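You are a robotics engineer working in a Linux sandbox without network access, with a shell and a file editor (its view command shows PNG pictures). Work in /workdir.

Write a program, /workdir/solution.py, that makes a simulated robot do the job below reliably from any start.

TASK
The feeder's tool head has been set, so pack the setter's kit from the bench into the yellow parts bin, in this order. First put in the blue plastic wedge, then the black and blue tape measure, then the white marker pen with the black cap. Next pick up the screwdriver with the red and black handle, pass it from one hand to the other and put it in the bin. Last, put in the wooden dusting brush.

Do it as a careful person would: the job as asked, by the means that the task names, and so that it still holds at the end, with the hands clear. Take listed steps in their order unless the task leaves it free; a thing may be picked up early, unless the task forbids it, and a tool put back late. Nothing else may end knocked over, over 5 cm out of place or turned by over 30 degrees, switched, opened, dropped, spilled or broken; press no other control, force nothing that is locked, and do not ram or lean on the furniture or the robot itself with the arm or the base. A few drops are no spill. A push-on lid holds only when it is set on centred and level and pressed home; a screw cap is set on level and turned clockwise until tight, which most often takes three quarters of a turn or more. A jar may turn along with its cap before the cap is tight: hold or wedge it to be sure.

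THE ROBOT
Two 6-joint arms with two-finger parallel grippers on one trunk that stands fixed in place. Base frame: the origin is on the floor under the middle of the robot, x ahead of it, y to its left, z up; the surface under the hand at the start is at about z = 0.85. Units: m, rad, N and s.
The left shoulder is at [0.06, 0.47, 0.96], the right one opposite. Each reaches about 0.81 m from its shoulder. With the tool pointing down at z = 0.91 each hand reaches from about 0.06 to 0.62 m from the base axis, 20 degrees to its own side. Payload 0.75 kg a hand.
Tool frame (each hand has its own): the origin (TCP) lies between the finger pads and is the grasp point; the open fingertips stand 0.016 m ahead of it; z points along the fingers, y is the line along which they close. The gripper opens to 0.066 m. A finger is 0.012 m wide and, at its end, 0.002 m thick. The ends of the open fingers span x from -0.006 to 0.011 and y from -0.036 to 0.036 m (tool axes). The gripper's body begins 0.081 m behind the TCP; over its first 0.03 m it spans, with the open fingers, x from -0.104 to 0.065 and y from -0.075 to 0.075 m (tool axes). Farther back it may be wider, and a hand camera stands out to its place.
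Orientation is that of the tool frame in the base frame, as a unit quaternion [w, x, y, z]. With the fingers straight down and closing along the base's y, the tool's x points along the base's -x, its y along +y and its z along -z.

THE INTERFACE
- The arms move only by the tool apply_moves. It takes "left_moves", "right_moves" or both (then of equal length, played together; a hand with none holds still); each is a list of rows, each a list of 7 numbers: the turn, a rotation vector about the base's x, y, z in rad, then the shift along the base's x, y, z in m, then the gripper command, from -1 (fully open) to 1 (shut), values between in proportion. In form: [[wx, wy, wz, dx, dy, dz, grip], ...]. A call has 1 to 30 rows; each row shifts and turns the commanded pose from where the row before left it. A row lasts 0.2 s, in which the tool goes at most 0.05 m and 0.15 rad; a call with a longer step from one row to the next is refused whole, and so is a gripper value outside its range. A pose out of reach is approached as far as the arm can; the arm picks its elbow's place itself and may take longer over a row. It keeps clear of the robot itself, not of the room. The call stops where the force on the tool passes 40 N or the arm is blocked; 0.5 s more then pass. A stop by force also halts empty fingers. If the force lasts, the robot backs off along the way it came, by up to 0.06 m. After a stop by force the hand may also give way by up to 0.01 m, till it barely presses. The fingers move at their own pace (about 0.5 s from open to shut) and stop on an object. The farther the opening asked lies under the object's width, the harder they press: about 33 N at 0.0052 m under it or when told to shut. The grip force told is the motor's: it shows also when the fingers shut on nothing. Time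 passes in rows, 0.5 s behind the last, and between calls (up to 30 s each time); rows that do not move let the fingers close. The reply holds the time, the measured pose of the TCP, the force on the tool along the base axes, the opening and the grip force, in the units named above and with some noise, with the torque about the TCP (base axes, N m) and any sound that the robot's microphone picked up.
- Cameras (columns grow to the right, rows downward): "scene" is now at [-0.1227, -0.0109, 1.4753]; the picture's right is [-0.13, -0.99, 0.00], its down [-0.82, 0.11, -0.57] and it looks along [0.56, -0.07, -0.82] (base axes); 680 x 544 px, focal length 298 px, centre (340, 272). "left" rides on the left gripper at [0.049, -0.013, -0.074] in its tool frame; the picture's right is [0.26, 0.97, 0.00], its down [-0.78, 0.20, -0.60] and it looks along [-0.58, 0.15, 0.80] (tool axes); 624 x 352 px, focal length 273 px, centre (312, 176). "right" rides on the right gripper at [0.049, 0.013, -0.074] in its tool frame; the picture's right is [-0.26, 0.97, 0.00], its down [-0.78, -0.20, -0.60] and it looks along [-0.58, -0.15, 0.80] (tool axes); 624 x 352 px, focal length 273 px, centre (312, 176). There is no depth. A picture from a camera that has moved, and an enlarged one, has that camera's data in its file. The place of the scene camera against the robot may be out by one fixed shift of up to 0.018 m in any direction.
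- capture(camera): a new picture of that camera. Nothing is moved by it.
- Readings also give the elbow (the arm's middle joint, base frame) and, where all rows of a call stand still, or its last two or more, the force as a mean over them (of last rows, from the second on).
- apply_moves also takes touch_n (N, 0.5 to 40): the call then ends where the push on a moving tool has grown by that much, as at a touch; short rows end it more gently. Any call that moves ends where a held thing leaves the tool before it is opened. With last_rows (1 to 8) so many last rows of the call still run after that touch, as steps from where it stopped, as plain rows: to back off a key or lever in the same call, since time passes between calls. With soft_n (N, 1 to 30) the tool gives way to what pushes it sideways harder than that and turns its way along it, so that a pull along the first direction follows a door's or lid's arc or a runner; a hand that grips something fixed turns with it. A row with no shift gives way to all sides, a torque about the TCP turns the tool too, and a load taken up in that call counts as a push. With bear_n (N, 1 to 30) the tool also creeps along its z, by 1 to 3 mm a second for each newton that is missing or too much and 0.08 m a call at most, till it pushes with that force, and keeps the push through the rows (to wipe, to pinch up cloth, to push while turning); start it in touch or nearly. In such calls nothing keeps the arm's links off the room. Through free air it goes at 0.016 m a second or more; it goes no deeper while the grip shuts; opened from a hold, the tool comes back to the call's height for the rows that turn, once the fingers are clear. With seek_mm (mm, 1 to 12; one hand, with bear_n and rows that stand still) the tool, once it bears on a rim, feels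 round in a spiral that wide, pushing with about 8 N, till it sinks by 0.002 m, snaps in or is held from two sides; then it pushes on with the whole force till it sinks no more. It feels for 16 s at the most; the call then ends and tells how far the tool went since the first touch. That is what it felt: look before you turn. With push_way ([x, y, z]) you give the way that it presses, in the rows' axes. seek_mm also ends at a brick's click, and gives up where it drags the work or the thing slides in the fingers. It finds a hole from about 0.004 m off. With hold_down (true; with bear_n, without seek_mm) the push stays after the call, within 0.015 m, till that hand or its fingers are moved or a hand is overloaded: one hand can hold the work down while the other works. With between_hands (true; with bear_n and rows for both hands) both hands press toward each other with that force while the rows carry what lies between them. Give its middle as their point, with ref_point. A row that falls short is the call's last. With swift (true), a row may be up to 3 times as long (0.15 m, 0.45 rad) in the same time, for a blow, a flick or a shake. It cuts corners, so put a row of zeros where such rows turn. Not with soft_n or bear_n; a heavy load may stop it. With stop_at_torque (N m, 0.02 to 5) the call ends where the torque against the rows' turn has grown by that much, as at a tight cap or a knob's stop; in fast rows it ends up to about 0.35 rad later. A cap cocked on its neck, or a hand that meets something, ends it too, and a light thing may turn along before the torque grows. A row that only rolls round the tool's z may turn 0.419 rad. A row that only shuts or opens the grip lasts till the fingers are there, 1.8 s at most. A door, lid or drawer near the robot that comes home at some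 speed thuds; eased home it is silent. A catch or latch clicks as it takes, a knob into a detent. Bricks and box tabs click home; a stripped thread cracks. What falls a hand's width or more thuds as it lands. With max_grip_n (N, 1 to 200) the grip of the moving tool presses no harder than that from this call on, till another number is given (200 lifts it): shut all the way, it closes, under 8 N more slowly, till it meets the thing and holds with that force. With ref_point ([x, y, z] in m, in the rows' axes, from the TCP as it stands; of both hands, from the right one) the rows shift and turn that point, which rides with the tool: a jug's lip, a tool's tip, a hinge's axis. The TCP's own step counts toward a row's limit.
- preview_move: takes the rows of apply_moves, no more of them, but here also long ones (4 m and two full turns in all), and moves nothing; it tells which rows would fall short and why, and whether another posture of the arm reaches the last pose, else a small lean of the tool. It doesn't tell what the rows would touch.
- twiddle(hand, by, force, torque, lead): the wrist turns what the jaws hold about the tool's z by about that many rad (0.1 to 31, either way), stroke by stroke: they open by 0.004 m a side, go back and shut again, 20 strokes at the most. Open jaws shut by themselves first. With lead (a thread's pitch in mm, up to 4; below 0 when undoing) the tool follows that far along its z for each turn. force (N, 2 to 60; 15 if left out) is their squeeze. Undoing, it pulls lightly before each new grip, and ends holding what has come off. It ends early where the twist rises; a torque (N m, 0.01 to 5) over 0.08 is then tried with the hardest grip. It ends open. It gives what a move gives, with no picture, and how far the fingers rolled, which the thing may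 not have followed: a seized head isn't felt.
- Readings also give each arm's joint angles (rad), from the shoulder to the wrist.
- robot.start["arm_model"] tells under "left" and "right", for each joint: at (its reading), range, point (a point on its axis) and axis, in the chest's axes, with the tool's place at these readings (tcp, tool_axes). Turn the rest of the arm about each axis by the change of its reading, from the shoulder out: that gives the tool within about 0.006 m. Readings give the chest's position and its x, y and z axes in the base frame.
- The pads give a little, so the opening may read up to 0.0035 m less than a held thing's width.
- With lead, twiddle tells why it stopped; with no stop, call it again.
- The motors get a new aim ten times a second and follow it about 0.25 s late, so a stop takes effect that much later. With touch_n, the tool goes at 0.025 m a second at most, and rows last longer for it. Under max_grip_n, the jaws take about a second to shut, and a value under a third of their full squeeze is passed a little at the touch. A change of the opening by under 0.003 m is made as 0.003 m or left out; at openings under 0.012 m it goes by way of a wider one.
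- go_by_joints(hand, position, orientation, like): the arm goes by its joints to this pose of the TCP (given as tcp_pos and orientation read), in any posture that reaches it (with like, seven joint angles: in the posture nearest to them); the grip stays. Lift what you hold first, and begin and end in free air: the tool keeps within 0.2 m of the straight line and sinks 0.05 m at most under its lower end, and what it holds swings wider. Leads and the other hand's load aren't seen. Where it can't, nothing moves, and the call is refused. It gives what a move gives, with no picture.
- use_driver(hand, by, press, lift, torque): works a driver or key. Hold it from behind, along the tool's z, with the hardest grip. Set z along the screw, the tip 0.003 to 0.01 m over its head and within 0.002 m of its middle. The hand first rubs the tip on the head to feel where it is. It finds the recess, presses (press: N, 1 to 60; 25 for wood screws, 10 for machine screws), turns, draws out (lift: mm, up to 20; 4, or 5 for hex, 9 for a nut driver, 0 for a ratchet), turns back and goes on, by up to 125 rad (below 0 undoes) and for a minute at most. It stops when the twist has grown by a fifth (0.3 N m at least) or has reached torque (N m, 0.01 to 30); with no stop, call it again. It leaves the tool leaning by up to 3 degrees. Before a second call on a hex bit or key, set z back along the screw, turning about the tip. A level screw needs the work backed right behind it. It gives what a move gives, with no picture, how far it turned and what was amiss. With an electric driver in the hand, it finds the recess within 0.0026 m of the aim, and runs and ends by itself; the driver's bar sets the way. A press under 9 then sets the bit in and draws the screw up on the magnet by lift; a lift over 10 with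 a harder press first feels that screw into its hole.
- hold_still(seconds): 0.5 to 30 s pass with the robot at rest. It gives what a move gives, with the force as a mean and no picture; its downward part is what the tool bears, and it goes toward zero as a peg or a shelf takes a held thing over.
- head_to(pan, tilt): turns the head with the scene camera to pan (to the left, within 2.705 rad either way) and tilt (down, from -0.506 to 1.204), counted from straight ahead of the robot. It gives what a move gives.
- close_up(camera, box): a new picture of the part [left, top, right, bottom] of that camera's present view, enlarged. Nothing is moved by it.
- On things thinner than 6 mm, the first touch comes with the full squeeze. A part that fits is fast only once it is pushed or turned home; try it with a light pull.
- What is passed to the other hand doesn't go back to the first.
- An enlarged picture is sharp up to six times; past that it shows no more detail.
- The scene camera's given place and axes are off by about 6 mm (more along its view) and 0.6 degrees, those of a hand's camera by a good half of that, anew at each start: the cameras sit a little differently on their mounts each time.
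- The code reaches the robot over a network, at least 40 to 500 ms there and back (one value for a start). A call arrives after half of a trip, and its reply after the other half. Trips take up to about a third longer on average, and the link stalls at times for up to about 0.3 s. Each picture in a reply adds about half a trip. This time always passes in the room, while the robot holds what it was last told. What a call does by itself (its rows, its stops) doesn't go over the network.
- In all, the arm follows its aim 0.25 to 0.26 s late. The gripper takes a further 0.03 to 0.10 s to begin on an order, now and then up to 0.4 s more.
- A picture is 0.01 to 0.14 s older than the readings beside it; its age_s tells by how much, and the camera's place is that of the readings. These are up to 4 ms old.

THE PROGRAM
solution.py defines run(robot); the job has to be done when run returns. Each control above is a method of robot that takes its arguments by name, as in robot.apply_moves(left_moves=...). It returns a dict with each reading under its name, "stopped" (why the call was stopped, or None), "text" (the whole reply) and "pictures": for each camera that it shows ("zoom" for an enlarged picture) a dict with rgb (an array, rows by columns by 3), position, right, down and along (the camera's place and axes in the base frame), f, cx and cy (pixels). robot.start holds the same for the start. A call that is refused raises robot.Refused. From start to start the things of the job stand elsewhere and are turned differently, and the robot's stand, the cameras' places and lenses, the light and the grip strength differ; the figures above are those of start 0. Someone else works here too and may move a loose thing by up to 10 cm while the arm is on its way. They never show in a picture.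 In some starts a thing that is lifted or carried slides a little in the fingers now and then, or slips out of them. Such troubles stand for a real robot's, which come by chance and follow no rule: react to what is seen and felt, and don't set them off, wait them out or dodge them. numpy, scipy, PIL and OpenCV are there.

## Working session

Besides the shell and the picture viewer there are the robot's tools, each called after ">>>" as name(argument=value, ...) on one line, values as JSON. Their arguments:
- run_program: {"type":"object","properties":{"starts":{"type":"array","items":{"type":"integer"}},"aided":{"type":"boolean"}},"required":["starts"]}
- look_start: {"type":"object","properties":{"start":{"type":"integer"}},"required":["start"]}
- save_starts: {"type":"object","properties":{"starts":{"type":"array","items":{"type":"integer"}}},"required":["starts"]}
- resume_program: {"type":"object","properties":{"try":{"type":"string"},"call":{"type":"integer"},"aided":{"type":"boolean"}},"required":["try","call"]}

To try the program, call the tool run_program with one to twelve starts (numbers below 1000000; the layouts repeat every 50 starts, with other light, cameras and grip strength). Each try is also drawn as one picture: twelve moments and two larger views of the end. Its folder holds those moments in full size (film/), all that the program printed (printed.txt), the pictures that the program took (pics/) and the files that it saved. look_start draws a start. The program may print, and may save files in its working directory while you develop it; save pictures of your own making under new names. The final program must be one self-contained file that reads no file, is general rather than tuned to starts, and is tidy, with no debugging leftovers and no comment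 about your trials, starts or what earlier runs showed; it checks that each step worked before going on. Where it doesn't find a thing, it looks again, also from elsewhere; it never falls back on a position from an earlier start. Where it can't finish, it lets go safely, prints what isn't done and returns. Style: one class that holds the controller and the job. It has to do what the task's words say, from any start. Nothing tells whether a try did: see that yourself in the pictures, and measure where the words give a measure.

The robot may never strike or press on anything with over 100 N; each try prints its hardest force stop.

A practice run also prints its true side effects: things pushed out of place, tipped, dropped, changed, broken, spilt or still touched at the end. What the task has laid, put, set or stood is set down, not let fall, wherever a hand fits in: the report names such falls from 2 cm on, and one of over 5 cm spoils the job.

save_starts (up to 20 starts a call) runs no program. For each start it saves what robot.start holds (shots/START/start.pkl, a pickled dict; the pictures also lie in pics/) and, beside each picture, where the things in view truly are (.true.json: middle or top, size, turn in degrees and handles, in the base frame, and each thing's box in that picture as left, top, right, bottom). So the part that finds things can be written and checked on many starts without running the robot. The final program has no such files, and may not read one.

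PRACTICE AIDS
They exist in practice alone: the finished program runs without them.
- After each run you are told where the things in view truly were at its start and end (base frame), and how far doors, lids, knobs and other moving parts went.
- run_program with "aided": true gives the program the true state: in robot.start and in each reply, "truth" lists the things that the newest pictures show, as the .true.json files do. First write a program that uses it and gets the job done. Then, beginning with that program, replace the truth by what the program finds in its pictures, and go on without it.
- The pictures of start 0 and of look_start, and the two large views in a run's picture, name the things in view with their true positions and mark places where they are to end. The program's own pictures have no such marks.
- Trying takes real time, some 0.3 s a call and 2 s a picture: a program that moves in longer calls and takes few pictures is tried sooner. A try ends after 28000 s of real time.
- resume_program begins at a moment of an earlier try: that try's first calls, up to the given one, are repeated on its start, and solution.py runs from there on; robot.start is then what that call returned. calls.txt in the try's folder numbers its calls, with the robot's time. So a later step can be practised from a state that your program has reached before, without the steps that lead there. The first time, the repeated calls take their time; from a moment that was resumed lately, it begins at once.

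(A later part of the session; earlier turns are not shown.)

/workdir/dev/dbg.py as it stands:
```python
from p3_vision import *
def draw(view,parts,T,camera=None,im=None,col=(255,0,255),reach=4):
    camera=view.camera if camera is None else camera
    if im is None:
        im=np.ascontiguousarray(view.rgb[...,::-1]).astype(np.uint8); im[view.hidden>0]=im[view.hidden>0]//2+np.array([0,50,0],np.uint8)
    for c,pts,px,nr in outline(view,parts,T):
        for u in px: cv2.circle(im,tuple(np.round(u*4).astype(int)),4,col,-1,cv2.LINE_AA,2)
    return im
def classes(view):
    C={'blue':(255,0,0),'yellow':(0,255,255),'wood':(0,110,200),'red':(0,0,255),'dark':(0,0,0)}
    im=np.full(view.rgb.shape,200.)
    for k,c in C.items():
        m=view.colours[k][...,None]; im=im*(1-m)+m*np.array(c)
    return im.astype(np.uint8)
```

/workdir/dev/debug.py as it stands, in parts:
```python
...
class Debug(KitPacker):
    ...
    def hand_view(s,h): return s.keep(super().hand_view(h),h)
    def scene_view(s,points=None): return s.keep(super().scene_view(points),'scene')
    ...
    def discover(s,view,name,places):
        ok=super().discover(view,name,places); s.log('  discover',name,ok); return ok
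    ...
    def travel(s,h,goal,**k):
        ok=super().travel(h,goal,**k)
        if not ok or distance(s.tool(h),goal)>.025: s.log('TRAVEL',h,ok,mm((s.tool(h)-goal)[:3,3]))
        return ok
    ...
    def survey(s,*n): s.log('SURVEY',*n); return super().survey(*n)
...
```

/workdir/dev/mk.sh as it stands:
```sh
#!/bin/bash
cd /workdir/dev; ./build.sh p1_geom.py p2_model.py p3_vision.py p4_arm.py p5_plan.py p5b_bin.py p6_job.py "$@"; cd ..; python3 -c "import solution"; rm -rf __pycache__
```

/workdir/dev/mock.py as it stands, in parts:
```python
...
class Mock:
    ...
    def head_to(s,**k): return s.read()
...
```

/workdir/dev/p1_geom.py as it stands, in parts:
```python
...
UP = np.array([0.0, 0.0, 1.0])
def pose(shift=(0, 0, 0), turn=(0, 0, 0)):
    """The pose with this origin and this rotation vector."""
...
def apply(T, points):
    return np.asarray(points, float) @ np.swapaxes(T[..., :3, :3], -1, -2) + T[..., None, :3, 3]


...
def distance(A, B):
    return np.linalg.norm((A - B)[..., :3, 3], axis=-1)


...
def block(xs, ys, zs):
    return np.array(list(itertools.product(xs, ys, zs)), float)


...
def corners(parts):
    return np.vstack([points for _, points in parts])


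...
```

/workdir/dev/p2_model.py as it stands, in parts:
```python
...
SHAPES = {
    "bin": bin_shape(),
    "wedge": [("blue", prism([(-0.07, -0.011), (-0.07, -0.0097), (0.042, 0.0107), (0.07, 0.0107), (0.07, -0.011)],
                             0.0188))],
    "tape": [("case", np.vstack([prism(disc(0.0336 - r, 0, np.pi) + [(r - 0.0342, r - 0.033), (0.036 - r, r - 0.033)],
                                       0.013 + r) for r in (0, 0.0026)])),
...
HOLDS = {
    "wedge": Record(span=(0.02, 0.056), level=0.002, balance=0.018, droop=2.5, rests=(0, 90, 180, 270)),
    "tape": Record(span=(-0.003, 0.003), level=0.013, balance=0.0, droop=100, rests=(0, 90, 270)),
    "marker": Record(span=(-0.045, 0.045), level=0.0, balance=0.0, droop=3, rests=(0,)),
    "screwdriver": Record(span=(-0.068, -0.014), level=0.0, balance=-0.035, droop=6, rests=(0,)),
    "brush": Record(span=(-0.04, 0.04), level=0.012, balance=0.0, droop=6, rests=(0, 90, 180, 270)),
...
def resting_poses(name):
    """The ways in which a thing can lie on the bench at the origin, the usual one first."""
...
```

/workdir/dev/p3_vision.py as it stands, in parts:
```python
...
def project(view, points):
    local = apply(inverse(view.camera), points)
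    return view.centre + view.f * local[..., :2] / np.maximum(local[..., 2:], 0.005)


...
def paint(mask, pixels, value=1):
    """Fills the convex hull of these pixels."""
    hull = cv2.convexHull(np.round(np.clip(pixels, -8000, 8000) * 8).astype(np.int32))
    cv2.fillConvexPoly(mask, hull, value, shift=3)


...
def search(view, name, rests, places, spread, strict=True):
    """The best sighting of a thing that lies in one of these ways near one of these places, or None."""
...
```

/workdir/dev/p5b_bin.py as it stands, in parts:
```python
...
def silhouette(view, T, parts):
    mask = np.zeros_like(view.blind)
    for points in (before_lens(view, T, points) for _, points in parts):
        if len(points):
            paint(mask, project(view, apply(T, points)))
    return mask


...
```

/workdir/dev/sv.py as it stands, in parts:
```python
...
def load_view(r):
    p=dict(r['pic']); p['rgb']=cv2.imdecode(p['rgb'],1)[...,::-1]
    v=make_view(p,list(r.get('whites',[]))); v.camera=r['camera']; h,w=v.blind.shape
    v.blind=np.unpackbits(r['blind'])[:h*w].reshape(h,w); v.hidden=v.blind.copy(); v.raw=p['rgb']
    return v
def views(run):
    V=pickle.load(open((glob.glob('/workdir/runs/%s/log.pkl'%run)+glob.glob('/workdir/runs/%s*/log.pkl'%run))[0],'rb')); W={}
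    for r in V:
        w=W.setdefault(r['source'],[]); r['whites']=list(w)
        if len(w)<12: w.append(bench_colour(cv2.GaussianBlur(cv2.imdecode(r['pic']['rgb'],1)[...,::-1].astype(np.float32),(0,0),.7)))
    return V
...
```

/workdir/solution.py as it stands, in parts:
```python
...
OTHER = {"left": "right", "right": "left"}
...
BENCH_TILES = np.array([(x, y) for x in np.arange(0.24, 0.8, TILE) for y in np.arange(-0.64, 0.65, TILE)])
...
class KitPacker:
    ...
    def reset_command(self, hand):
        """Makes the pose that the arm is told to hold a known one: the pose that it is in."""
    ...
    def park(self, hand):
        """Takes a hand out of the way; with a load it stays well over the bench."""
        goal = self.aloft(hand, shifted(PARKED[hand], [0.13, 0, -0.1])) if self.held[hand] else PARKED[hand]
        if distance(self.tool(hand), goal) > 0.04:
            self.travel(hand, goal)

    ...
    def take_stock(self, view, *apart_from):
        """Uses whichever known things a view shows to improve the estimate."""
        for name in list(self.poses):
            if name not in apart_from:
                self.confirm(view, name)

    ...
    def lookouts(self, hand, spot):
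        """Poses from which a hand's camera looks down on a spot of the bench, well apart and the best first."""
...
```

```bash
cd /workdir; for f in runs/02[1-9]_start*/log.txt; do awk -v f=$f '/ view /{v=$5; vn=$4} /fuse/{l=$0} /discover .* True/{split(l,a," "); q=substr(a[5],2); if(q<0.75) print f, v, vn, l}' $f; done | sed 's/runs.//; s/.log.txt//' | cut -c1-120
```

```text
021_start13 left 4  14  42.7   fuse bin q0.73 sh0.67 chi25  err [  2 -10] -0.6
021_start13 right 28 114 195.2   fuse tape q0.65 sh1.00 chi2  err [-1 -3] 1.0
021_start13 right 59 255 392.3   fuse screwdriver q0.66 sh0.58 chi0  err [ 0 -1] -1.2
021_start19 right 23  86 159.4   fuse tape q0.61 sh1.00 chi1  err [ 2 -4] 7.2
021_start19 right 26  92 172.4   fuse tape q0.60 sh1.00 chi3  err [ 5 -2] 3.3
021_start5 right 23  86 169.0   fuse tape q0.58 sh1.00 chi0  err [ 0 -1] 2.8
022_start0 right 8  22  55.7   fuse tape q0.67 sh1.00 chi1  err [-9  8] -1.7
022_start1 right 8  23  55.6   fuse tape q0.65 sh0.95 chi9  err [-4 -6] -0.9
022_start1 right 15  40  96.8   fuse tape q0.61 sh1.00 chi1  err [-7 -6] 1.4
022_start1 scene 32 109 209.7   fuse tape q0.70 sh0.95 chi0  err [-24  -6] 1.7
022_start2 right 5  17  45.0   fuse bin q0.60 sh0.81 chi2  err [0 9] 0.4
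022_start2 right 8  23  51.8   fuse tape q0.68 sh1.00 chi3  err [3 8] 1.0
022_start3 scene 2   8   9.3   fuse screwdriver q0.69 sh1.00 chi0  err [ 7 21] -0.9
022_start3 left 7  21  52.9   fuse tape q0.65 sh1.00 chi2  err [-6 -3] -11.2
022_start3 right 10  31  87.2   fuse bin q0.61 sh0.81 chi9  err [-5 -3] 0.5
022_start3 right 14  40 102.7   fuse tape q0.60 sh1.00 chi0  err [-4 -4] -6.6
022_start3 right 17  46 111.3   fuse tape q0.66 sh1.00 chi1  err [-6 -2] -0.7
022_start3 right 23  72 156.8   fuse tape q0.65 sh1.00 chi0  err [-8 -2] 0.2
022_start3 scene 32 112 217.1   fuse screwdriver q0.66 sh1.00 chi0  err [-9 -1] -0.7
022_start3 right 54 190 353.3   fuse tape q0.67 sh1.00 chi10  err [-6 -3] 0.1
023_start3 scene 2   8   9.1   fuse screwdriver q0.68 sh1.00 chi0  err [ 7 21] -1.1
023_start3 left 7  21  54.3   fuse tape q0.70 sh1.00 chi3  err [-5 -5] -11.3
023_start3 right 10  31  89.5   fuse bin q0.61 sh0.77 chi3  err [-4 -2] 0.3
023_start3 right 12  35  93.7   fuse tape q0.73 sh1.00 chi0  err [-5 -3] -1.5
023_start3 right 15  41 108.5   fuse tape q0.64 sh1.00 chi1  err [-6 -2] -0.6
023_start3 right 21  67 157.4   fuse tape q0.60 sh1.00 chi2  err [-5 -4] 3.2
023_start3 right 26  87 193.7   fuse tape q0.65 sh1.00 chi0  err [-12  -5] 1.2
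023_start5 right 8  23  49.4   fuse tape q0.65 sh1.00 chi0  err [-4 -5] 0.9
023_start5 right 27  99 153.6   fuse tape q0.67 sh1.00 chi0  err [-22  11] 12.9
024_start5 right 8  23  49.8   fuse tape q0.64 sh1.00 chi1  err [-4 -5] -0.8
024_start5 right 10  27  60.9   fuse tape q0.64 sh1.00 chi7  err [ 0 -1] -0.7
025_start13 right 8  23  56.1   fuse tape q0.63 sh0.98 chi4  err [ 2 -3] -1.4
025_start3 scene 2   8   9.3   fuse screwdriver q0.71 sh1.00 chi0  err [ 7 21] -1.0
025_start3 right 10  31  90.5   fuse bin q0.61 sh0.81 chi8  err [-5 -4] 0.6
025_start3 right 12  35  99.2   fuse tape q0.58 sh1.00 chi5  err [-3 -2] 10.2
025_start5 right 7  21  52.8   fuse tape q0.71 sh1.00 chi1  err [ 6 -2] -5.9
025_start5 right 11  29  73.3   fuse tape q0.61 sh1.00 chi0  err [ 6 -2] -3.7
025_start5 right 14  35  80.6   fuse tape q0.62 sh1.00 chi0  err [ 6 -1] -3.6
025_start5 scene 19  56 108.7   fuse tape q0.73 sh1.00 chi0  err [  3 -10] -5.2
025_start5 right 22  62 126.3   fuse tape q0.63 sh1.00 chi9  err [1 0] -1.9
025_start5 right 24  66 133.1   fuse tape q0.62 sh1.00 chi2  err [ 1 -1] -1.8
025_start5 right 25  68 136.6   fuse tape q0.64 sh1.00 chi7  err [-1  0] -1.7
025_start5 right 29  87 167.3   fuse tape q0.59 sh1.00 chi0  err [4 1] -4.2
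026_start0 scene 12  52 122.6   fuse bin q0.63 sh0.95 chi3  err [-11   5] -0.9
026_start0 scene 17  69 144.9   fuse bin q0.65 sh0.95 chi1  err [-12   5] -0.8
026_start0 scene 19  87 163.0   fuse bin q0.64 sh0.72 chi1  err [-12   5] -0.7
026_start18 right 15  51 112.3   fuse tape q0.61 sh1.00 chi0  err [-6 -4] 0.3
027_start3 scene 2   8   9.6   fuse screwdriver q0.70 sh1.00 chi0  err [ 7 21] -1.1
027_start3 right 10  33 106.5   fuse bin q0.61 sh0.81 chi11  err [-6 -2] 0.6
027_start3 right 27  96 257.5   fuse tape q0.64 sh1.00 chi0  err [-9 -4] -0.6
027_start3 right 28  98 261.9   fuse tape q0.58 sh0.93 chi2  err [-5  4] -0.5
027_start3 right 30 102 277.7   fuse tape q0.72 sh1.00 chi1  err [-10  -4] -0.8
027_start3 right 33 108 294.5   fuse tape q0.64 sh1.00 chi7  err [-9 -4] -0.2
027_start3 right 37 121 318.3   fuse tape q0.66 sh1.00 chi1  err [-9 -4] -0.2
027_start3 right 38 123 322.5   fuse tape q0.62 sh0.99 chi3  err [-9 -4] -0.1
028_start3 scene 2   8   9.2   fuse screwdriver q0.73 sh1.00 chi0  err [ 7 21] -1.1
028_start3 right 10  33 108.1   fuse bin q0.62 sh0.81 chi9  err [-7 -1] 0.6
029_start20 scene 2   8   8.4   fuse tape q0.67 sh1.00 chi0  err [-11  -1] -8.1
029_start21 left 59 259 475.2   fuse brush q0.69 sh0.94 chi0  err [-1  2] 0.1
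029_start22 scene 1   7   9.3   fuse wedge q0.66 sh1.00 chi0  err [-314  382] 26.3
029_start22 scene 12  31  94.6   fuse wedge q0.62 sh1.00 chi0  err [ 212 -610] 59.3
029_start24 scene 2   8   6.6   fuse tape q0.67 sh1.00 chi0  err [ 6 -2] 4.0
029_start26 scene 2   8  10.5   fuse screwdriver q0.73 sh1.00 chi0  err [  1 -16] -0.6
029_start26 scene 25  96 211.7   fuse bin q0.64 sh0.89 chi1  err [ 5 -3] 0.4
029_start26 scene 27 118 237.2   fuse bin q0.66 sh0.63 chi0  err [ 6 -3] 0.4
029_start26 scene 41 180 361.3   fuse bin q0.63 sh0.73 chi0  err [ 6 -2] 0.4
029_start26 scene 72 330 615.5   fuse bin q0.63 sh0.71 chi0  err [ 6 -1] 0.5
029_start27 left 3  11  44.9   fuse bin q0.63 sh0.81 chi2  err [8 2] 0.5
029_start27 left 70 321 500.8   fuse bin q0.62 sh0.80 chi1  err [-1 -2] 0.0
```

```bash
cd /workdir; cat dev/sv.py | head -40; python3 dev/sv.py 029_start22 0,1,2,3 2 700 h
```

```text
"""sv.py run idx[,idx..] [cols] [width] [c] -> tmp/a.png ; draws best sighting per name"""
import sys,pickle,glob
from dbg import *
def load_view(r):
    p=dict(r['pic']); p['rgb']=cv2.imdecode(p['rgb'],1)[...,::-1]
    v=make_view(p,list(r.get('whites',[]))); v.camera=r['camera']; h,w=v.blind.shape
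    v.blind=np.unpackbits(r['blind'])[:h*w].reshape(h,w); v.hidden=v.blind.copy(); v.raw=p['rgb']
    return v
def views(run):
    V=pickle.load(open((glob.glob('/workdir/runs/%s/log.pkl'%run)+glob.glob('/workdir/runs/%s*/log.pkl'%run))[0],'rb')); W={}
    for r in V:
        w=W.setdefault(r['source'],[]); r['whites']=list(w)
        if len(w)<12: w.append(bench_colour(cv2.GaussianBlur(cv2.imdecode(r['pic']['rgb'],1)[...,::-1].astype(np.float32),(0,0),.7)))
    return V
if __name__=='__main__':
    V=views(sys.argv[1]); idx=[int(i) for i in sys.argv[2].split(',')]
    cols=int(sys.argv[3]) if len(sys.argv)>3 else 2; W=int(sys.argv[4]) if len(sys.argv)>4 else 624
    opt=sys.argv[5] if len(sys.argv)>5 else ''
    ims=[]
    for i in idx:
        r=V[i]; v=load_view(r)
        im=classes(v) if 'c' in opt else np.ascontiguousarray(v.raw[...,::-1])
        if 'b' in opt: im=np.clip(255*(im/255.)**0.6,0,255).astype(np.uint8)
        best={}
        for s in r['seen']:
            if s[0] not in best or s[4]>best[s[0]][4]: best[s[0]]=s
        txt='%d %s '%(i,r['tag'])
        for n,s in best.items():
            if s[5]<0.1 or 'n' in opt: continue
            v.camera=s[1]; im=draw(v,SHAPES[n],s[3],im=im,col=(255,0,255) if s[4]>.58 else (0,0,255))
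            if 'g' in opt: im=draw(v,SHAPES[n],s[2],im=im,col=(0,255,0))
            txt+='%s%.2f '%(n[:3],s[4])
        if 'h' in opt:
            cs,_=cv2.findContours(v.blind,cv2.RETR_LIST,cv2.CHAIN_APPROX_NONE); cv2.drawContours(im,cs,-1,(0,200,0),1)
        im=cv2.resize(im,(W,round(im.shape[0]*W/im.shape[1])),interpolation=cv2.INTER_AREA)
        cv2.putText(im,txt,(3,14),0,.45,(0,255,255),1); ims.append(im)
    rows=[]
    for k in range(0,len(ims),cols):
        row=ims[k:k+cols]; h=max(i.shape[0] for i in row)
        row=[np.pad(i,((0,h-i.shape[0]),(0,0),(0,0))) for i in row]; row+=[row[0]*0]*(cols-len(row)); rows.append(np.hstack(row))
```

View /workdir/tmp/a.png

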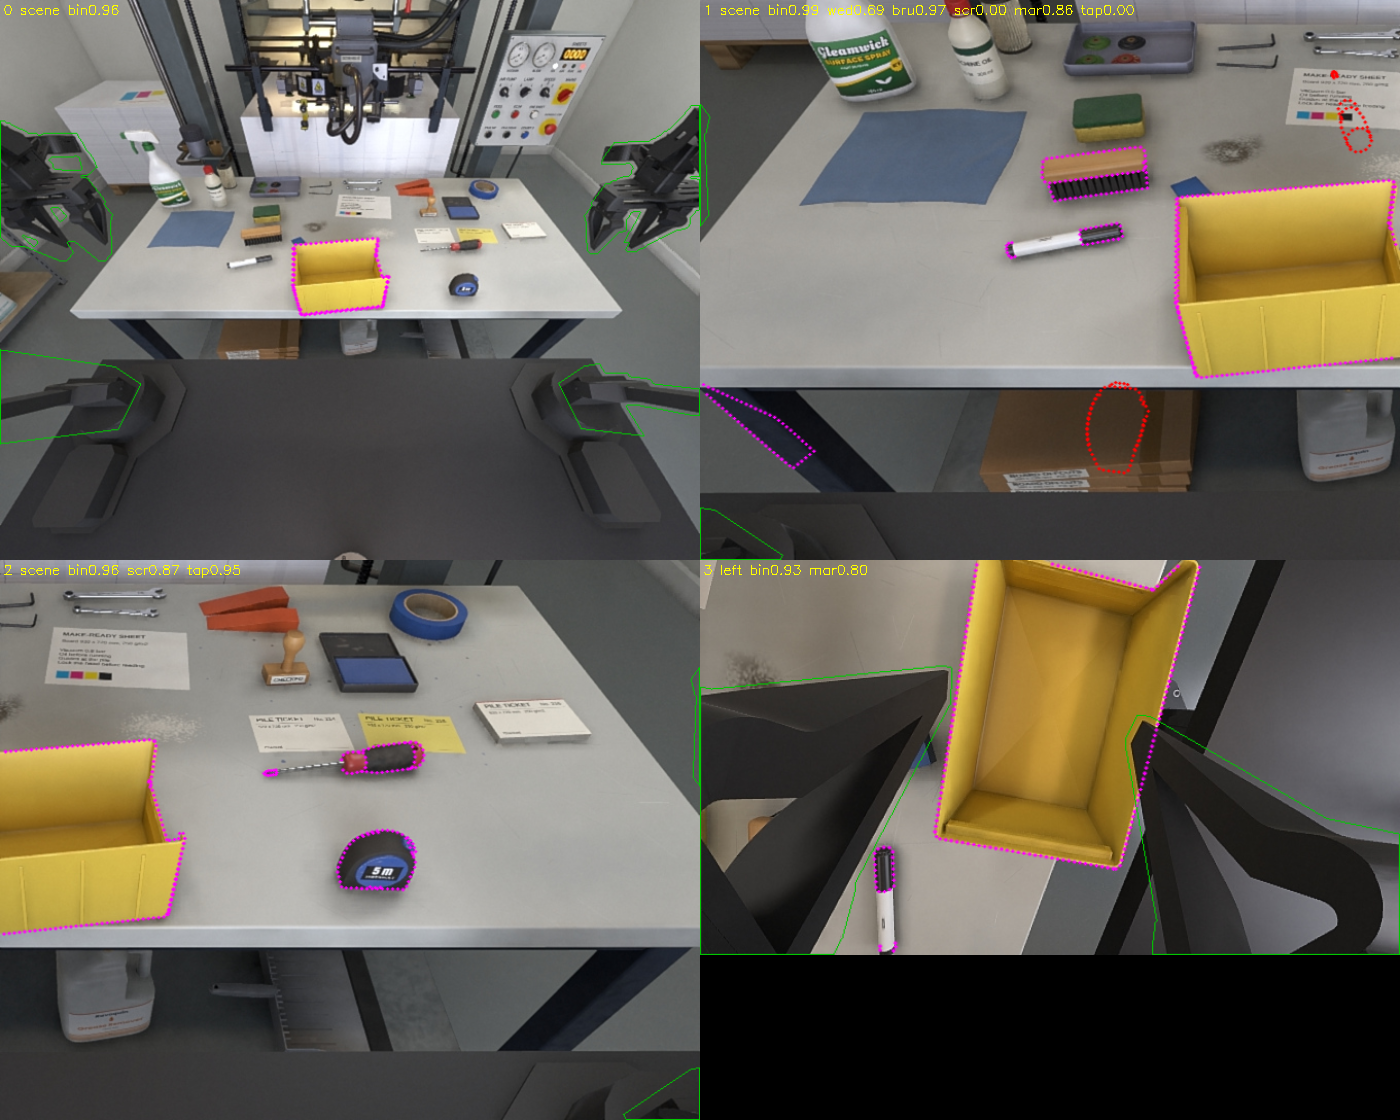

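```bash
cd /workdir/dev; cat x2.py | head -30; cat t_disc.py; cat > x3.py <<'E'
from debug import *
#---8<---
def _run(s):
    for hand in OTHER:
        s.reset_command(hand); s.park(hand)
    s.readings = s.robot.head_to(pan=0.0, tilt=0.85)
    s.scene = s.scene_view()
    s.discover(s.scene, "bin", BENCH_TILES)
    s.survey("brush", "screwdriver", "marker", "tape")
    spots = np.array([(x, y) for y in (0.12, 0.36, 0.58, -0.12, -0.36, -0.58) for x in (0.6, 0.36)])
    for spot in spots:
        hand = "left" if spot[1] > 0 else "right"
        s.park(OTHER[hand])
        for T in itertools.islice(s.lookouts(hand, spot), 1):
            s.travel(hand, T)
            view = s.hand_view(hand); view.rec['spot']=spot
            s.take_stock(view)
    for hand in OTHER: s.park(hand)
Debug.run=_run
E
./mk.sh debug.py x3.py; tail -5 ../solution.py
```

```text
from debug import *
#---8<---
class Topple(Debug):
    def pack(s,name):
        if name!='tape': return
        hand=None
        while not hand: hand=s.pick('tape')
        P=s.tool(hand)@s.held[hand].hold
        opts=[]
        for sign in (1,-1):
            T=pivot(s.tool(hand),sign*0.9*P[:3,0]); T=shifted(T,(BENCH+0.015-apply(T,s.outer_points(hand))[:,2].min())*UP); opts.append(T)
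        T=min(opts,key=lambda T:strain(hand,T)-.1*distance(T@s.held[hand].hold,s.poses['bin'])+.3*distance(backed(T,.1),s.poses['bin']))
        s.follow(hand,line(hand,s.tool(hand),T,.01)); s.open_to(hand,FULL_GAP); s.held[hand]=None; s.draw_back(hand,.05); s.rise(hand)
        s.log('TOPPLED'); s.survey(name); s.log('up',s.poses[name][2,:3] if name in s.poses else None)
        s.tries=0; super().pack(name)
    tries=-99
    def survey(s,*n):
        s.tries+=1
        if s.tries==4: raise RuntimeError('x')
        return super().survey(*n)
Debug=Topple
import sys,glob
from sv import *
from p6_job import BENCH_TILES
name=sys.argv[1]
for d in [x for a in sys.argv[2:] for x in sorted(glob.glob('/workdir/runs/%s_start*'%a))]:
    V=views(d.split('/')[-1]); out=[]
    for i,r in enumerate(V):
        t=r['truth'].get(name)
        if r['source']!='scene' or not t or not any(s[0]==name for s in r['seen']) or i==0 or name in r['packed']: continue
        v=load_view(r); px=project(v,[t['centre']])[0]
        if not(0<px[0]<v.blind.shape[1] and 0<px[1]<v.blind.shape[0]): continue
        pl=BENCH_TILES[np.linalg.norm(BENCH_TILES-t['centre'][:2],axis=1)<.3]; sp=[.012,.012,.006,.03,.03,.12]; rests=resting_poses(name)
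        s=search(v,name,rests[:1],pl,sp); a=s.quality if s else 0
        s2=search(v,name,rests,pl,sp)
        f=lambda s:'none' if s is None else '%.2f up%d yaw%d'%(s.quality,round(s.pose[2,2]),(np.degrees(heading(s.pose))-t['yaw']+180)%360-180)
        out.append('[%d tilt%d: %s | %s]'%(i,t['tilt'],f(s),f(s2)))
    print(d[-11:],*out[:4])
            s.travel(hand, T)
            view = s.hand_view(hand); view.rec['spot']=spot
            s.take_stock(view)
    for hand in OTHER: s.park(hand)
Debug.run=_run
```

>>> run_program(starts=[22,53,58,61,66], aided=true)

```text
start 22: the program ran to its end; ended at 112 s after 39 calls; force stops 0; side effects: none; picture: runs/030_start22/film.png
truly, at the start (base frame, m): pile wedge middle [0.551, 0.147, 0.861], turned -149.0 degrees; parts bin middle [0.38, 0.027, 0.912], turned 7.0 degrees; tape measure middle [0.375, -0.325, 0.883], turned -93.0 degrees; marker pen middle [0.49, 0.309, 0.859], turned -74.0 degrees; cross screwdriver middle [0.555, -0.336, 0.865], turned 97.0 degrees; dusting brush middle [0.6, 0.29, 0.873], turned -78.0 degrees
truly, at the end (base frame, m): pile wedge middle [0.551, 0.147, 0.861], turned -149.0 degrees; parts bin middle [0.38, 0.027, 0.912], turned 7.0 degrees; tape measure middle [0.375, -0.325, 0.883], turned -93.0 degrees; marker pen middle [0.49, 0.309, 0.859], turned -74.0 degrees; cross screwdriver middle [0.555, -0.336, 0.865], turned 97.0 degrees; dusting brush middle [0.6, 0.29, 0.873], turned -78.0 degrees
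truly, parts that move: spray bottle trigger turns from 0 (shut) to 20 (open) degrees: -0 at the start, -0 to -0 on the way, -0 at the end
packed 0 pick 0 lost 0 setdown 0 stop: 0 cpu 17

start 53: the program ran to its end; ended at 108 s after 39 calls; force stops 0; side effects: none; picture: runs/030_start53/film.png
truly, at the start (base frame, m): pile wedge middle [0.461, 0.193, 0.861], turned 12.0 degrees; parts bin middle [0.562, -0.006, 0.912], turned -107.0 degrees; tape measure middle [0.349, -0.178, 0.883], turned 138.0 degrees; marker pen middle [0.471, 0.29, 0.859], turned -28.0 degrees; cross screwdriver middle [0.5, -0.435, 0.865], turned 83.0 degrees; dusting brush middle [0.633, 0.207, 0.873], turned 79.0 degrees
truly, at the end (base frame, m): pile wedge middle [0.461, 0.193, 0.861], turned 12.0 degrees; parts bin middle [0.562, -0.006, 0.912], turned -107.0 degrees; tape measure middle [0.349, -0.178, 0.883], turned 138.0 degrees; marker pen middle [0.471, 0.29, 0.859], turned -28.0 degrees; cross screwdriver middle [0.5, -0.435, 0.865], turned 83.0 degrees; dusting brush middle [0.633, 0.207, 0.873], turned 79.0 degrees
truly, parts that move: spray bottle trigger turns from 0 (shut) to 20 (open) degrees: -0 at the start, -0 to -0 on the way, -0 at the end
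packed 0 pick 0 lost 0 setdown 0 stop: 0 cpu 17

start 58: the program ran to its end; ended at 117 s after 39 calls; force stops 0; side effects: none; picture: runs/030_start58/film.png
truly, at the start (base frame, m): pile wedge middle [0.455, 0.242, 0.861], turned -91.0 degrees; parts bin middle [0.412, -0.069, 0.912], turned 9.0 degrees; tape measure middle [0.386, -0.429, 0.883], turned -53.0 degrees; marker pen middle [0.352, 0.302, 0.859], turned -95.0 degrees; cross screwdriver middle [0.495, -0.363, 0.865], turned 97.0 degrees; dusting brush middle [0.576, 0.178, 0.873], turned 109.0 degrees
truly, at the end (base frame, m): pile wedge middle [0.455, 0.242, 0.861], turned -91.0 degrees; parts bin middle [0.412, -0.069, 0.912], turned 9.0 degrees; tape measure middle [0.386, -0.429, 0.883], turned -53.0 degrees; marker pen middle [0.352, 0.302, 0.859], turned -95.0 degrees; cross screwdriver middle [0.495, -0.363, 0.865], turned 97.0 degrees; dusting brush middle [0.576, 0.178, 0.873], turned 109.0 degrees
truly, parts that move: spray bottle trigger turns from 0 (shut) to 20 (open) degrees: -0 at the start, -0 to -0 on the way, -0 at the end; feed button slides from 0 (shut) to 4 (open) mm: -0 at the start, -0 to -0 on the way, -0 at the end; air pump switch turns from 0 (shut) to 90 (open) degrees: 0 at the start, 0 to 0 on the way, 0 at the end; pile up button slides from 0 (shut) to 4 (open) mm: -0 at the start, -0 to -0 on the way, -0 at the end
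packed 0 pick 0 lost 0 setdown 0 stop: 0 cpu 16

start 61: the program ran to its end; ended at 107 s after 39 calls; force stops 0; side effects: none; picture: runs/030_start61/film.png
truly, at the start (base frame, m): pile wedge middle [0.528, 0.279, 0.861], turned 160.0 degrees; parts bin middle [0.428, -0.086, 0.912], turned -7.0 degrees; tape measure middle [0.415, -0.302, 0.883], turned -89.0 degrees; marker pen middle [0.428, 0.16, 0.859], turned -135.0 degrees; cross screwdriver middle [0.583, -0.318, 0.865], turned 100.0 degrees; dusting brush middle [0.676, 0.278, 0.873], turned -59.0 degrees
truly, at the end (base frame, m): pile wedge middle [0.528, 0.279, 0.861], turned 160.0 degrees; parts bin middle [0.428, -0.086, 0.912], turned -7.0 degrees; tape measure middle [0.415, -0.302, 0.883], turned -89.0 degrees; marker pen middle [0.428, 0.16, 0.859], turned -135.0 degrees; cross screwdriver middle [0.583, -0.318, 0.865], turned 100.0 degrees; dusting brush middle [0.676, 0.278, 0.873], turned -59.0 degrees
truly, parts that move: spray bottle trigger turns from 0 (shut) to 20 (open) degrees: -0 at the start, -0 to -0 on the way, -0 at the end
packed 0 pick 0 lost 0 setdown 0 stop: 0 cpu 17

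start 66: the program ran to its end; ended at 117 s after 39 calls; force stops 0; side effects: none; picture: runs/030_start66/film.png
truly, at the start (base frame, m): pile wedge middle [0.507, 0.225, 0.861], turned 79.0 degrees; parts bin middle [0.374, 0.059, 0.912], turned 179.0 degrees; tape measure middle [0.436, -0.19, 0.883], turned -83.0 degrees; marker pen middle [0.375, 0.341, 0.859], turned 149.0 degrees; cross screwdriver middle [0.381, -0.413, 0.865], turned -158.0 degrees; dusting brush middle [0.59, 0.215, 0.873], turned -72.0 degrees
truly, at the end (base frame, m): pile wedge middle [0.507, 0.225, 0.861], turned 79.0 degrees; parts bin middle [0.374, 0.059, 0.912], turned 179.0 degrees; tape measure middle [0.436, -0.19, 0.883], turned -83.0 degrees; marker pen middle [0.375, 0.341, 0.859], turned 149.0 degrees; cross screwdriver middle [0.381, -0.413, 0.865], turned -158.0 degrees; dusting brush middle [0.59, 0.215, 0.873], turned -72.0 degrees
truly, parts that move: spray bottle trigger turns from 0 (shut) to 20 (open) degrees: -0 at the start, -0 to -0 on the way, -0 at the end; air pump switch turns from 0 (shut) to 90 (open) degrees: 0 at the start, 0 to 0 on the way, 0 at the end; feed button slides from 0 (shut) to 4 (open) mm: -0 at the start, -0 to -0 on the way, -0 at the end; pile up button slides from 0 (shut) to 4 (open) mm: -0 at the start, -0 to -0 on the way, -0 at the end
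packed 0 pick 0 lost 0 setdown 0 stop: 0 cpu 17
```

```bash
cd /workdir/dev; cat > t_fp.py <<'E'
import sys,glob
from sv import *
from p6_job import *
from multiprocessing import Pool
def ring(v,name,T):
    m=silhouette(v,T,SHAPES[name]); w=max(3,int(.012*v.f/distance(T,v.camera)))
    k=lambda w:cv2.dilate(m,cv2.getStructuringElement(cv2.MORPH_ELLIPSE,(2*w+1,)*2))
    r=(k(w)>k(w//3))&(v.hidden==0)
    return v.colours['white'][r].mean() if r.any() else -1
def job(d):
    V=views(d.split('/')[-1]); out=[]; T=V[-1]['truth']
    for i,r in enumerate(V):
        if i==0: continue
        v=load_view(r)
        if 'spot' in r: pl=BENCH_TILES[np.linalg.norm(BENCH_TILES-r['spot'],axis=1)<.3]; sp=[.012,.012,.008,.04,.04,.12]
        else: pl=BENCH_TILES[np.abs(BENCH_TILES[:,1]-(.27 if i==1 else -.27))<.42]; sp=[.012,.012,.006,.03,.03,.12]
        for name in HOLDS:
            for mode in 'TF':
                v.hidden=v.blind.copy()
                for o,P in r['poses'].items():
                    if o!=name:
                        mid=corners(SHAPES[o]).mean(0); paint(v.hidden,project(v,apply(P,mid+(corners(SHAPES[o])-mid)*1.06)))
                c=np.array(T[name]['centre']); 
                if mode=='F': paint(v.hidden,project(v,apply(pose(c,np.radians(T[name]['yaw'])*UP),block((-.11,.11),(-.045,.045),(-.03,.03)))))
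                rests=resting_poses(name); s=search(v,name,rests[:1],pl,sp)
                if len(rests)>1 and (s is None or s.quality<.7): s=search(v,name,rests,pl,sp)
                if s is None or s.quality<.4 or s.shown<.55: continue
                true=np.linalg.norm(s.pose[:3,3]-c)<.04
                if true and mode=='F' or not true and mode=='T': continue
                out.append((name,r['source'][0],true,round(s.quality,2),round(ring(v,name,s.pose),2),d[-7:],i,s.pose[:2,3].round(2)))
    return out
if __name__=='__main__':
    D=[x for a in sys.argv[1:] for x in sorted(glob.glob('/workdir/runs/%s_start*'%a))]
    R=sum(Pool(4).map(job,D),[])
    for name in HOLDS:
        for sc in (True,False):
            print(name,'scene' if sc else 'hand','true',sorted((float(x[3]),float(x[4])) for x in R if x[0]==name and x[2] and (x[1]=='s')==sc)[:8], len([x for x in R if x[0]==name and x[2] and (x[1]=='s')==sc]))
        for x in sorted([x for x in R if x[0]==name and not x[2]],key=lambda x:-x[3])[:8]: print('   FALSE',*x)
E
nproc; time python3 t_fp.py 030; python3 sv.py 030_start22 3,4,5,6,7,8,9,10,11,12,13,14 3 520 h
```

```text
2
wedge scene true [(0.98, 1.0), (1.0, 0.75), (1.0, 0.9800000190734863), (1.0, 1.0)] 4
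wedge hand true [(0.72, 0.8899999856948853), (0.9, 0.75), (0.97, 0.9100000262260437), (0.97, 0.9200000166893005), (0.98, 0.800000011920929), (0.98, 0.9300000071525574), (0.98, 0.9800000190734863), (1.0, 0.6600000262260437)] 21
   FALSE wedge l False 0.86 0.99 start61 5 [0.64 0.51]
   FALSE wedge r False 0.75 0.53 start66 13 [ 0.69 -0.46]
   FALSE wedge r False 0.74 0.46 start58 13 [ 0.69 -0.46]
   FALSE wedge l False 0.68 0.81 start61 6 [0.64 0.56]
   FALSE wedge r False 0.68 0.33 start61 11 [ 0.78 -0.43]
   FALSE wedge s False 0.66 0.13 start22 1 [0.24 0.53]
   FALSE wedge s False 0.63 0.32 start61 2 [ 0.79 -0.43]
   FALSE wedge s False 0.62 0.33 start22 2 [ 0.78 -0.46]
tape scene true [(0.78, 0.9300000071525574), (0.79, 0.8600000143051147), (0.86, 0.9800000190734863), (0.89, 0.9300000071525574), (0.95, 0.9200000166893005)] 5
tape hand true [(0.78, 0.7699999809265137), (0.82, 0.9800000190734863), (0.83, 0.7900000214576721), (0.84, 0.8600000143051147), (0.9, 0.8700000047683716), (0.91, 0.7699999809265137), (0.92, 0.8700000047683716), (0.94, 0.9599999785423279)] 11
   FALSE tape r False 0.56 0.39 start58 11 [ 0.73 -0.46]
   FALSE tape s False 0.52 0.6 start61 2 [ 0.78 -0.41]
   FALSE tape s False 0.49 0.55 start58 2 [ 0.71 -0.48]
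   FALSE tape s False 0.47 0.55 start22 2 [ 0.76 -0.44]
   FALSE tape s False 0.47 0.54 start66 2 [ 0.68 -0.51]
   FALSE tape r False 0.47 0.46 start66 11 [ 0.75 -0.46]
   FALSE tape s False 0.42 0.5 start53 2 [ 0.74 -0.45]
   FALSE tape s False 0.4 0.74 start66 1 [0.51 0.23]
marker scene true [(0.91, 0.949999988079071), (0.93, 0.9599999785423279), (0.93, 1.0), (0.97, 0.9700000286102295)] 4
marker hand true [(0.43, 0.9800000190734863), (0.67, 0.699999988079071), (0.82, 0.9900000095367432), (0.86, 0.8299999833106995), (0.87, 1.0), (0.89, 0.9800000190734863), (0.93, 0.9599999785423279), (0.93, 1.0)] 10
   FALSE marker s False 0.55 0.7 start58 1 [0.55 0.27]
   FALSE marker r False 0.52 0.8 start53 10 [ 0.37 -0.19]
   FALSE marker s False 0.5 0.55 start53 1 [0.64 0.28]
   FALSE marker s False 0.48 0.63 start22 1 [0.64 0.22]
   FALSE marker s False 0.46 0.74 start61 1 [0.63 0.37]
   FALSE marker s False 0.46 0.56 start66 1 [0.55 0.27]
   FALSE marker s False 0.44 0.76 start66 2 [ 0.67 -0.57]
   FALSE marker s False 0.43 0.75 start61 2 [ 0.46 -0.26]
screwdriver scene true [(0.7, 0.8199999928474426), (0.77, 0.699999988079071), (0.79, 0.6899999976158142), (0.85, 0.6600000262260437), (0.88, 0.8999999761581421)] 5
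screwdriver hand true [(0.56, 0.8700000047683716), (0.65, 0.8500000238418579), (0.8, 0.9100000262260437), (0.84, 0.8100000023841858), (0.84, 0.8100000023841858), (0.85, 0.8700000047683716), (0.85, 0.9300000071525574), (0.86, 0.8799999952316284)] 18
brush scene true [(0.93, 0.36000001430511475), (0.96, 0.5799999833106995), (0.97, 0.7599999904632568), (0.99, 0.699999988079071), (1.0, 0.6600000262260437)] 5
brush hand true [(0.73, 0.7699999809265137), (0.74, 0.41999998688697815), (0.75, 0.6800000071525574), (0.88, 0.07999999821186066), (0.89, 0.8100000023841858), (0.92, 0.36000001430511475), (0.95, 0.6000000238418579), (0.96, 0.5)] 13
real	7m23.251s
user	12m22.293s
sys	0m0.312s
```

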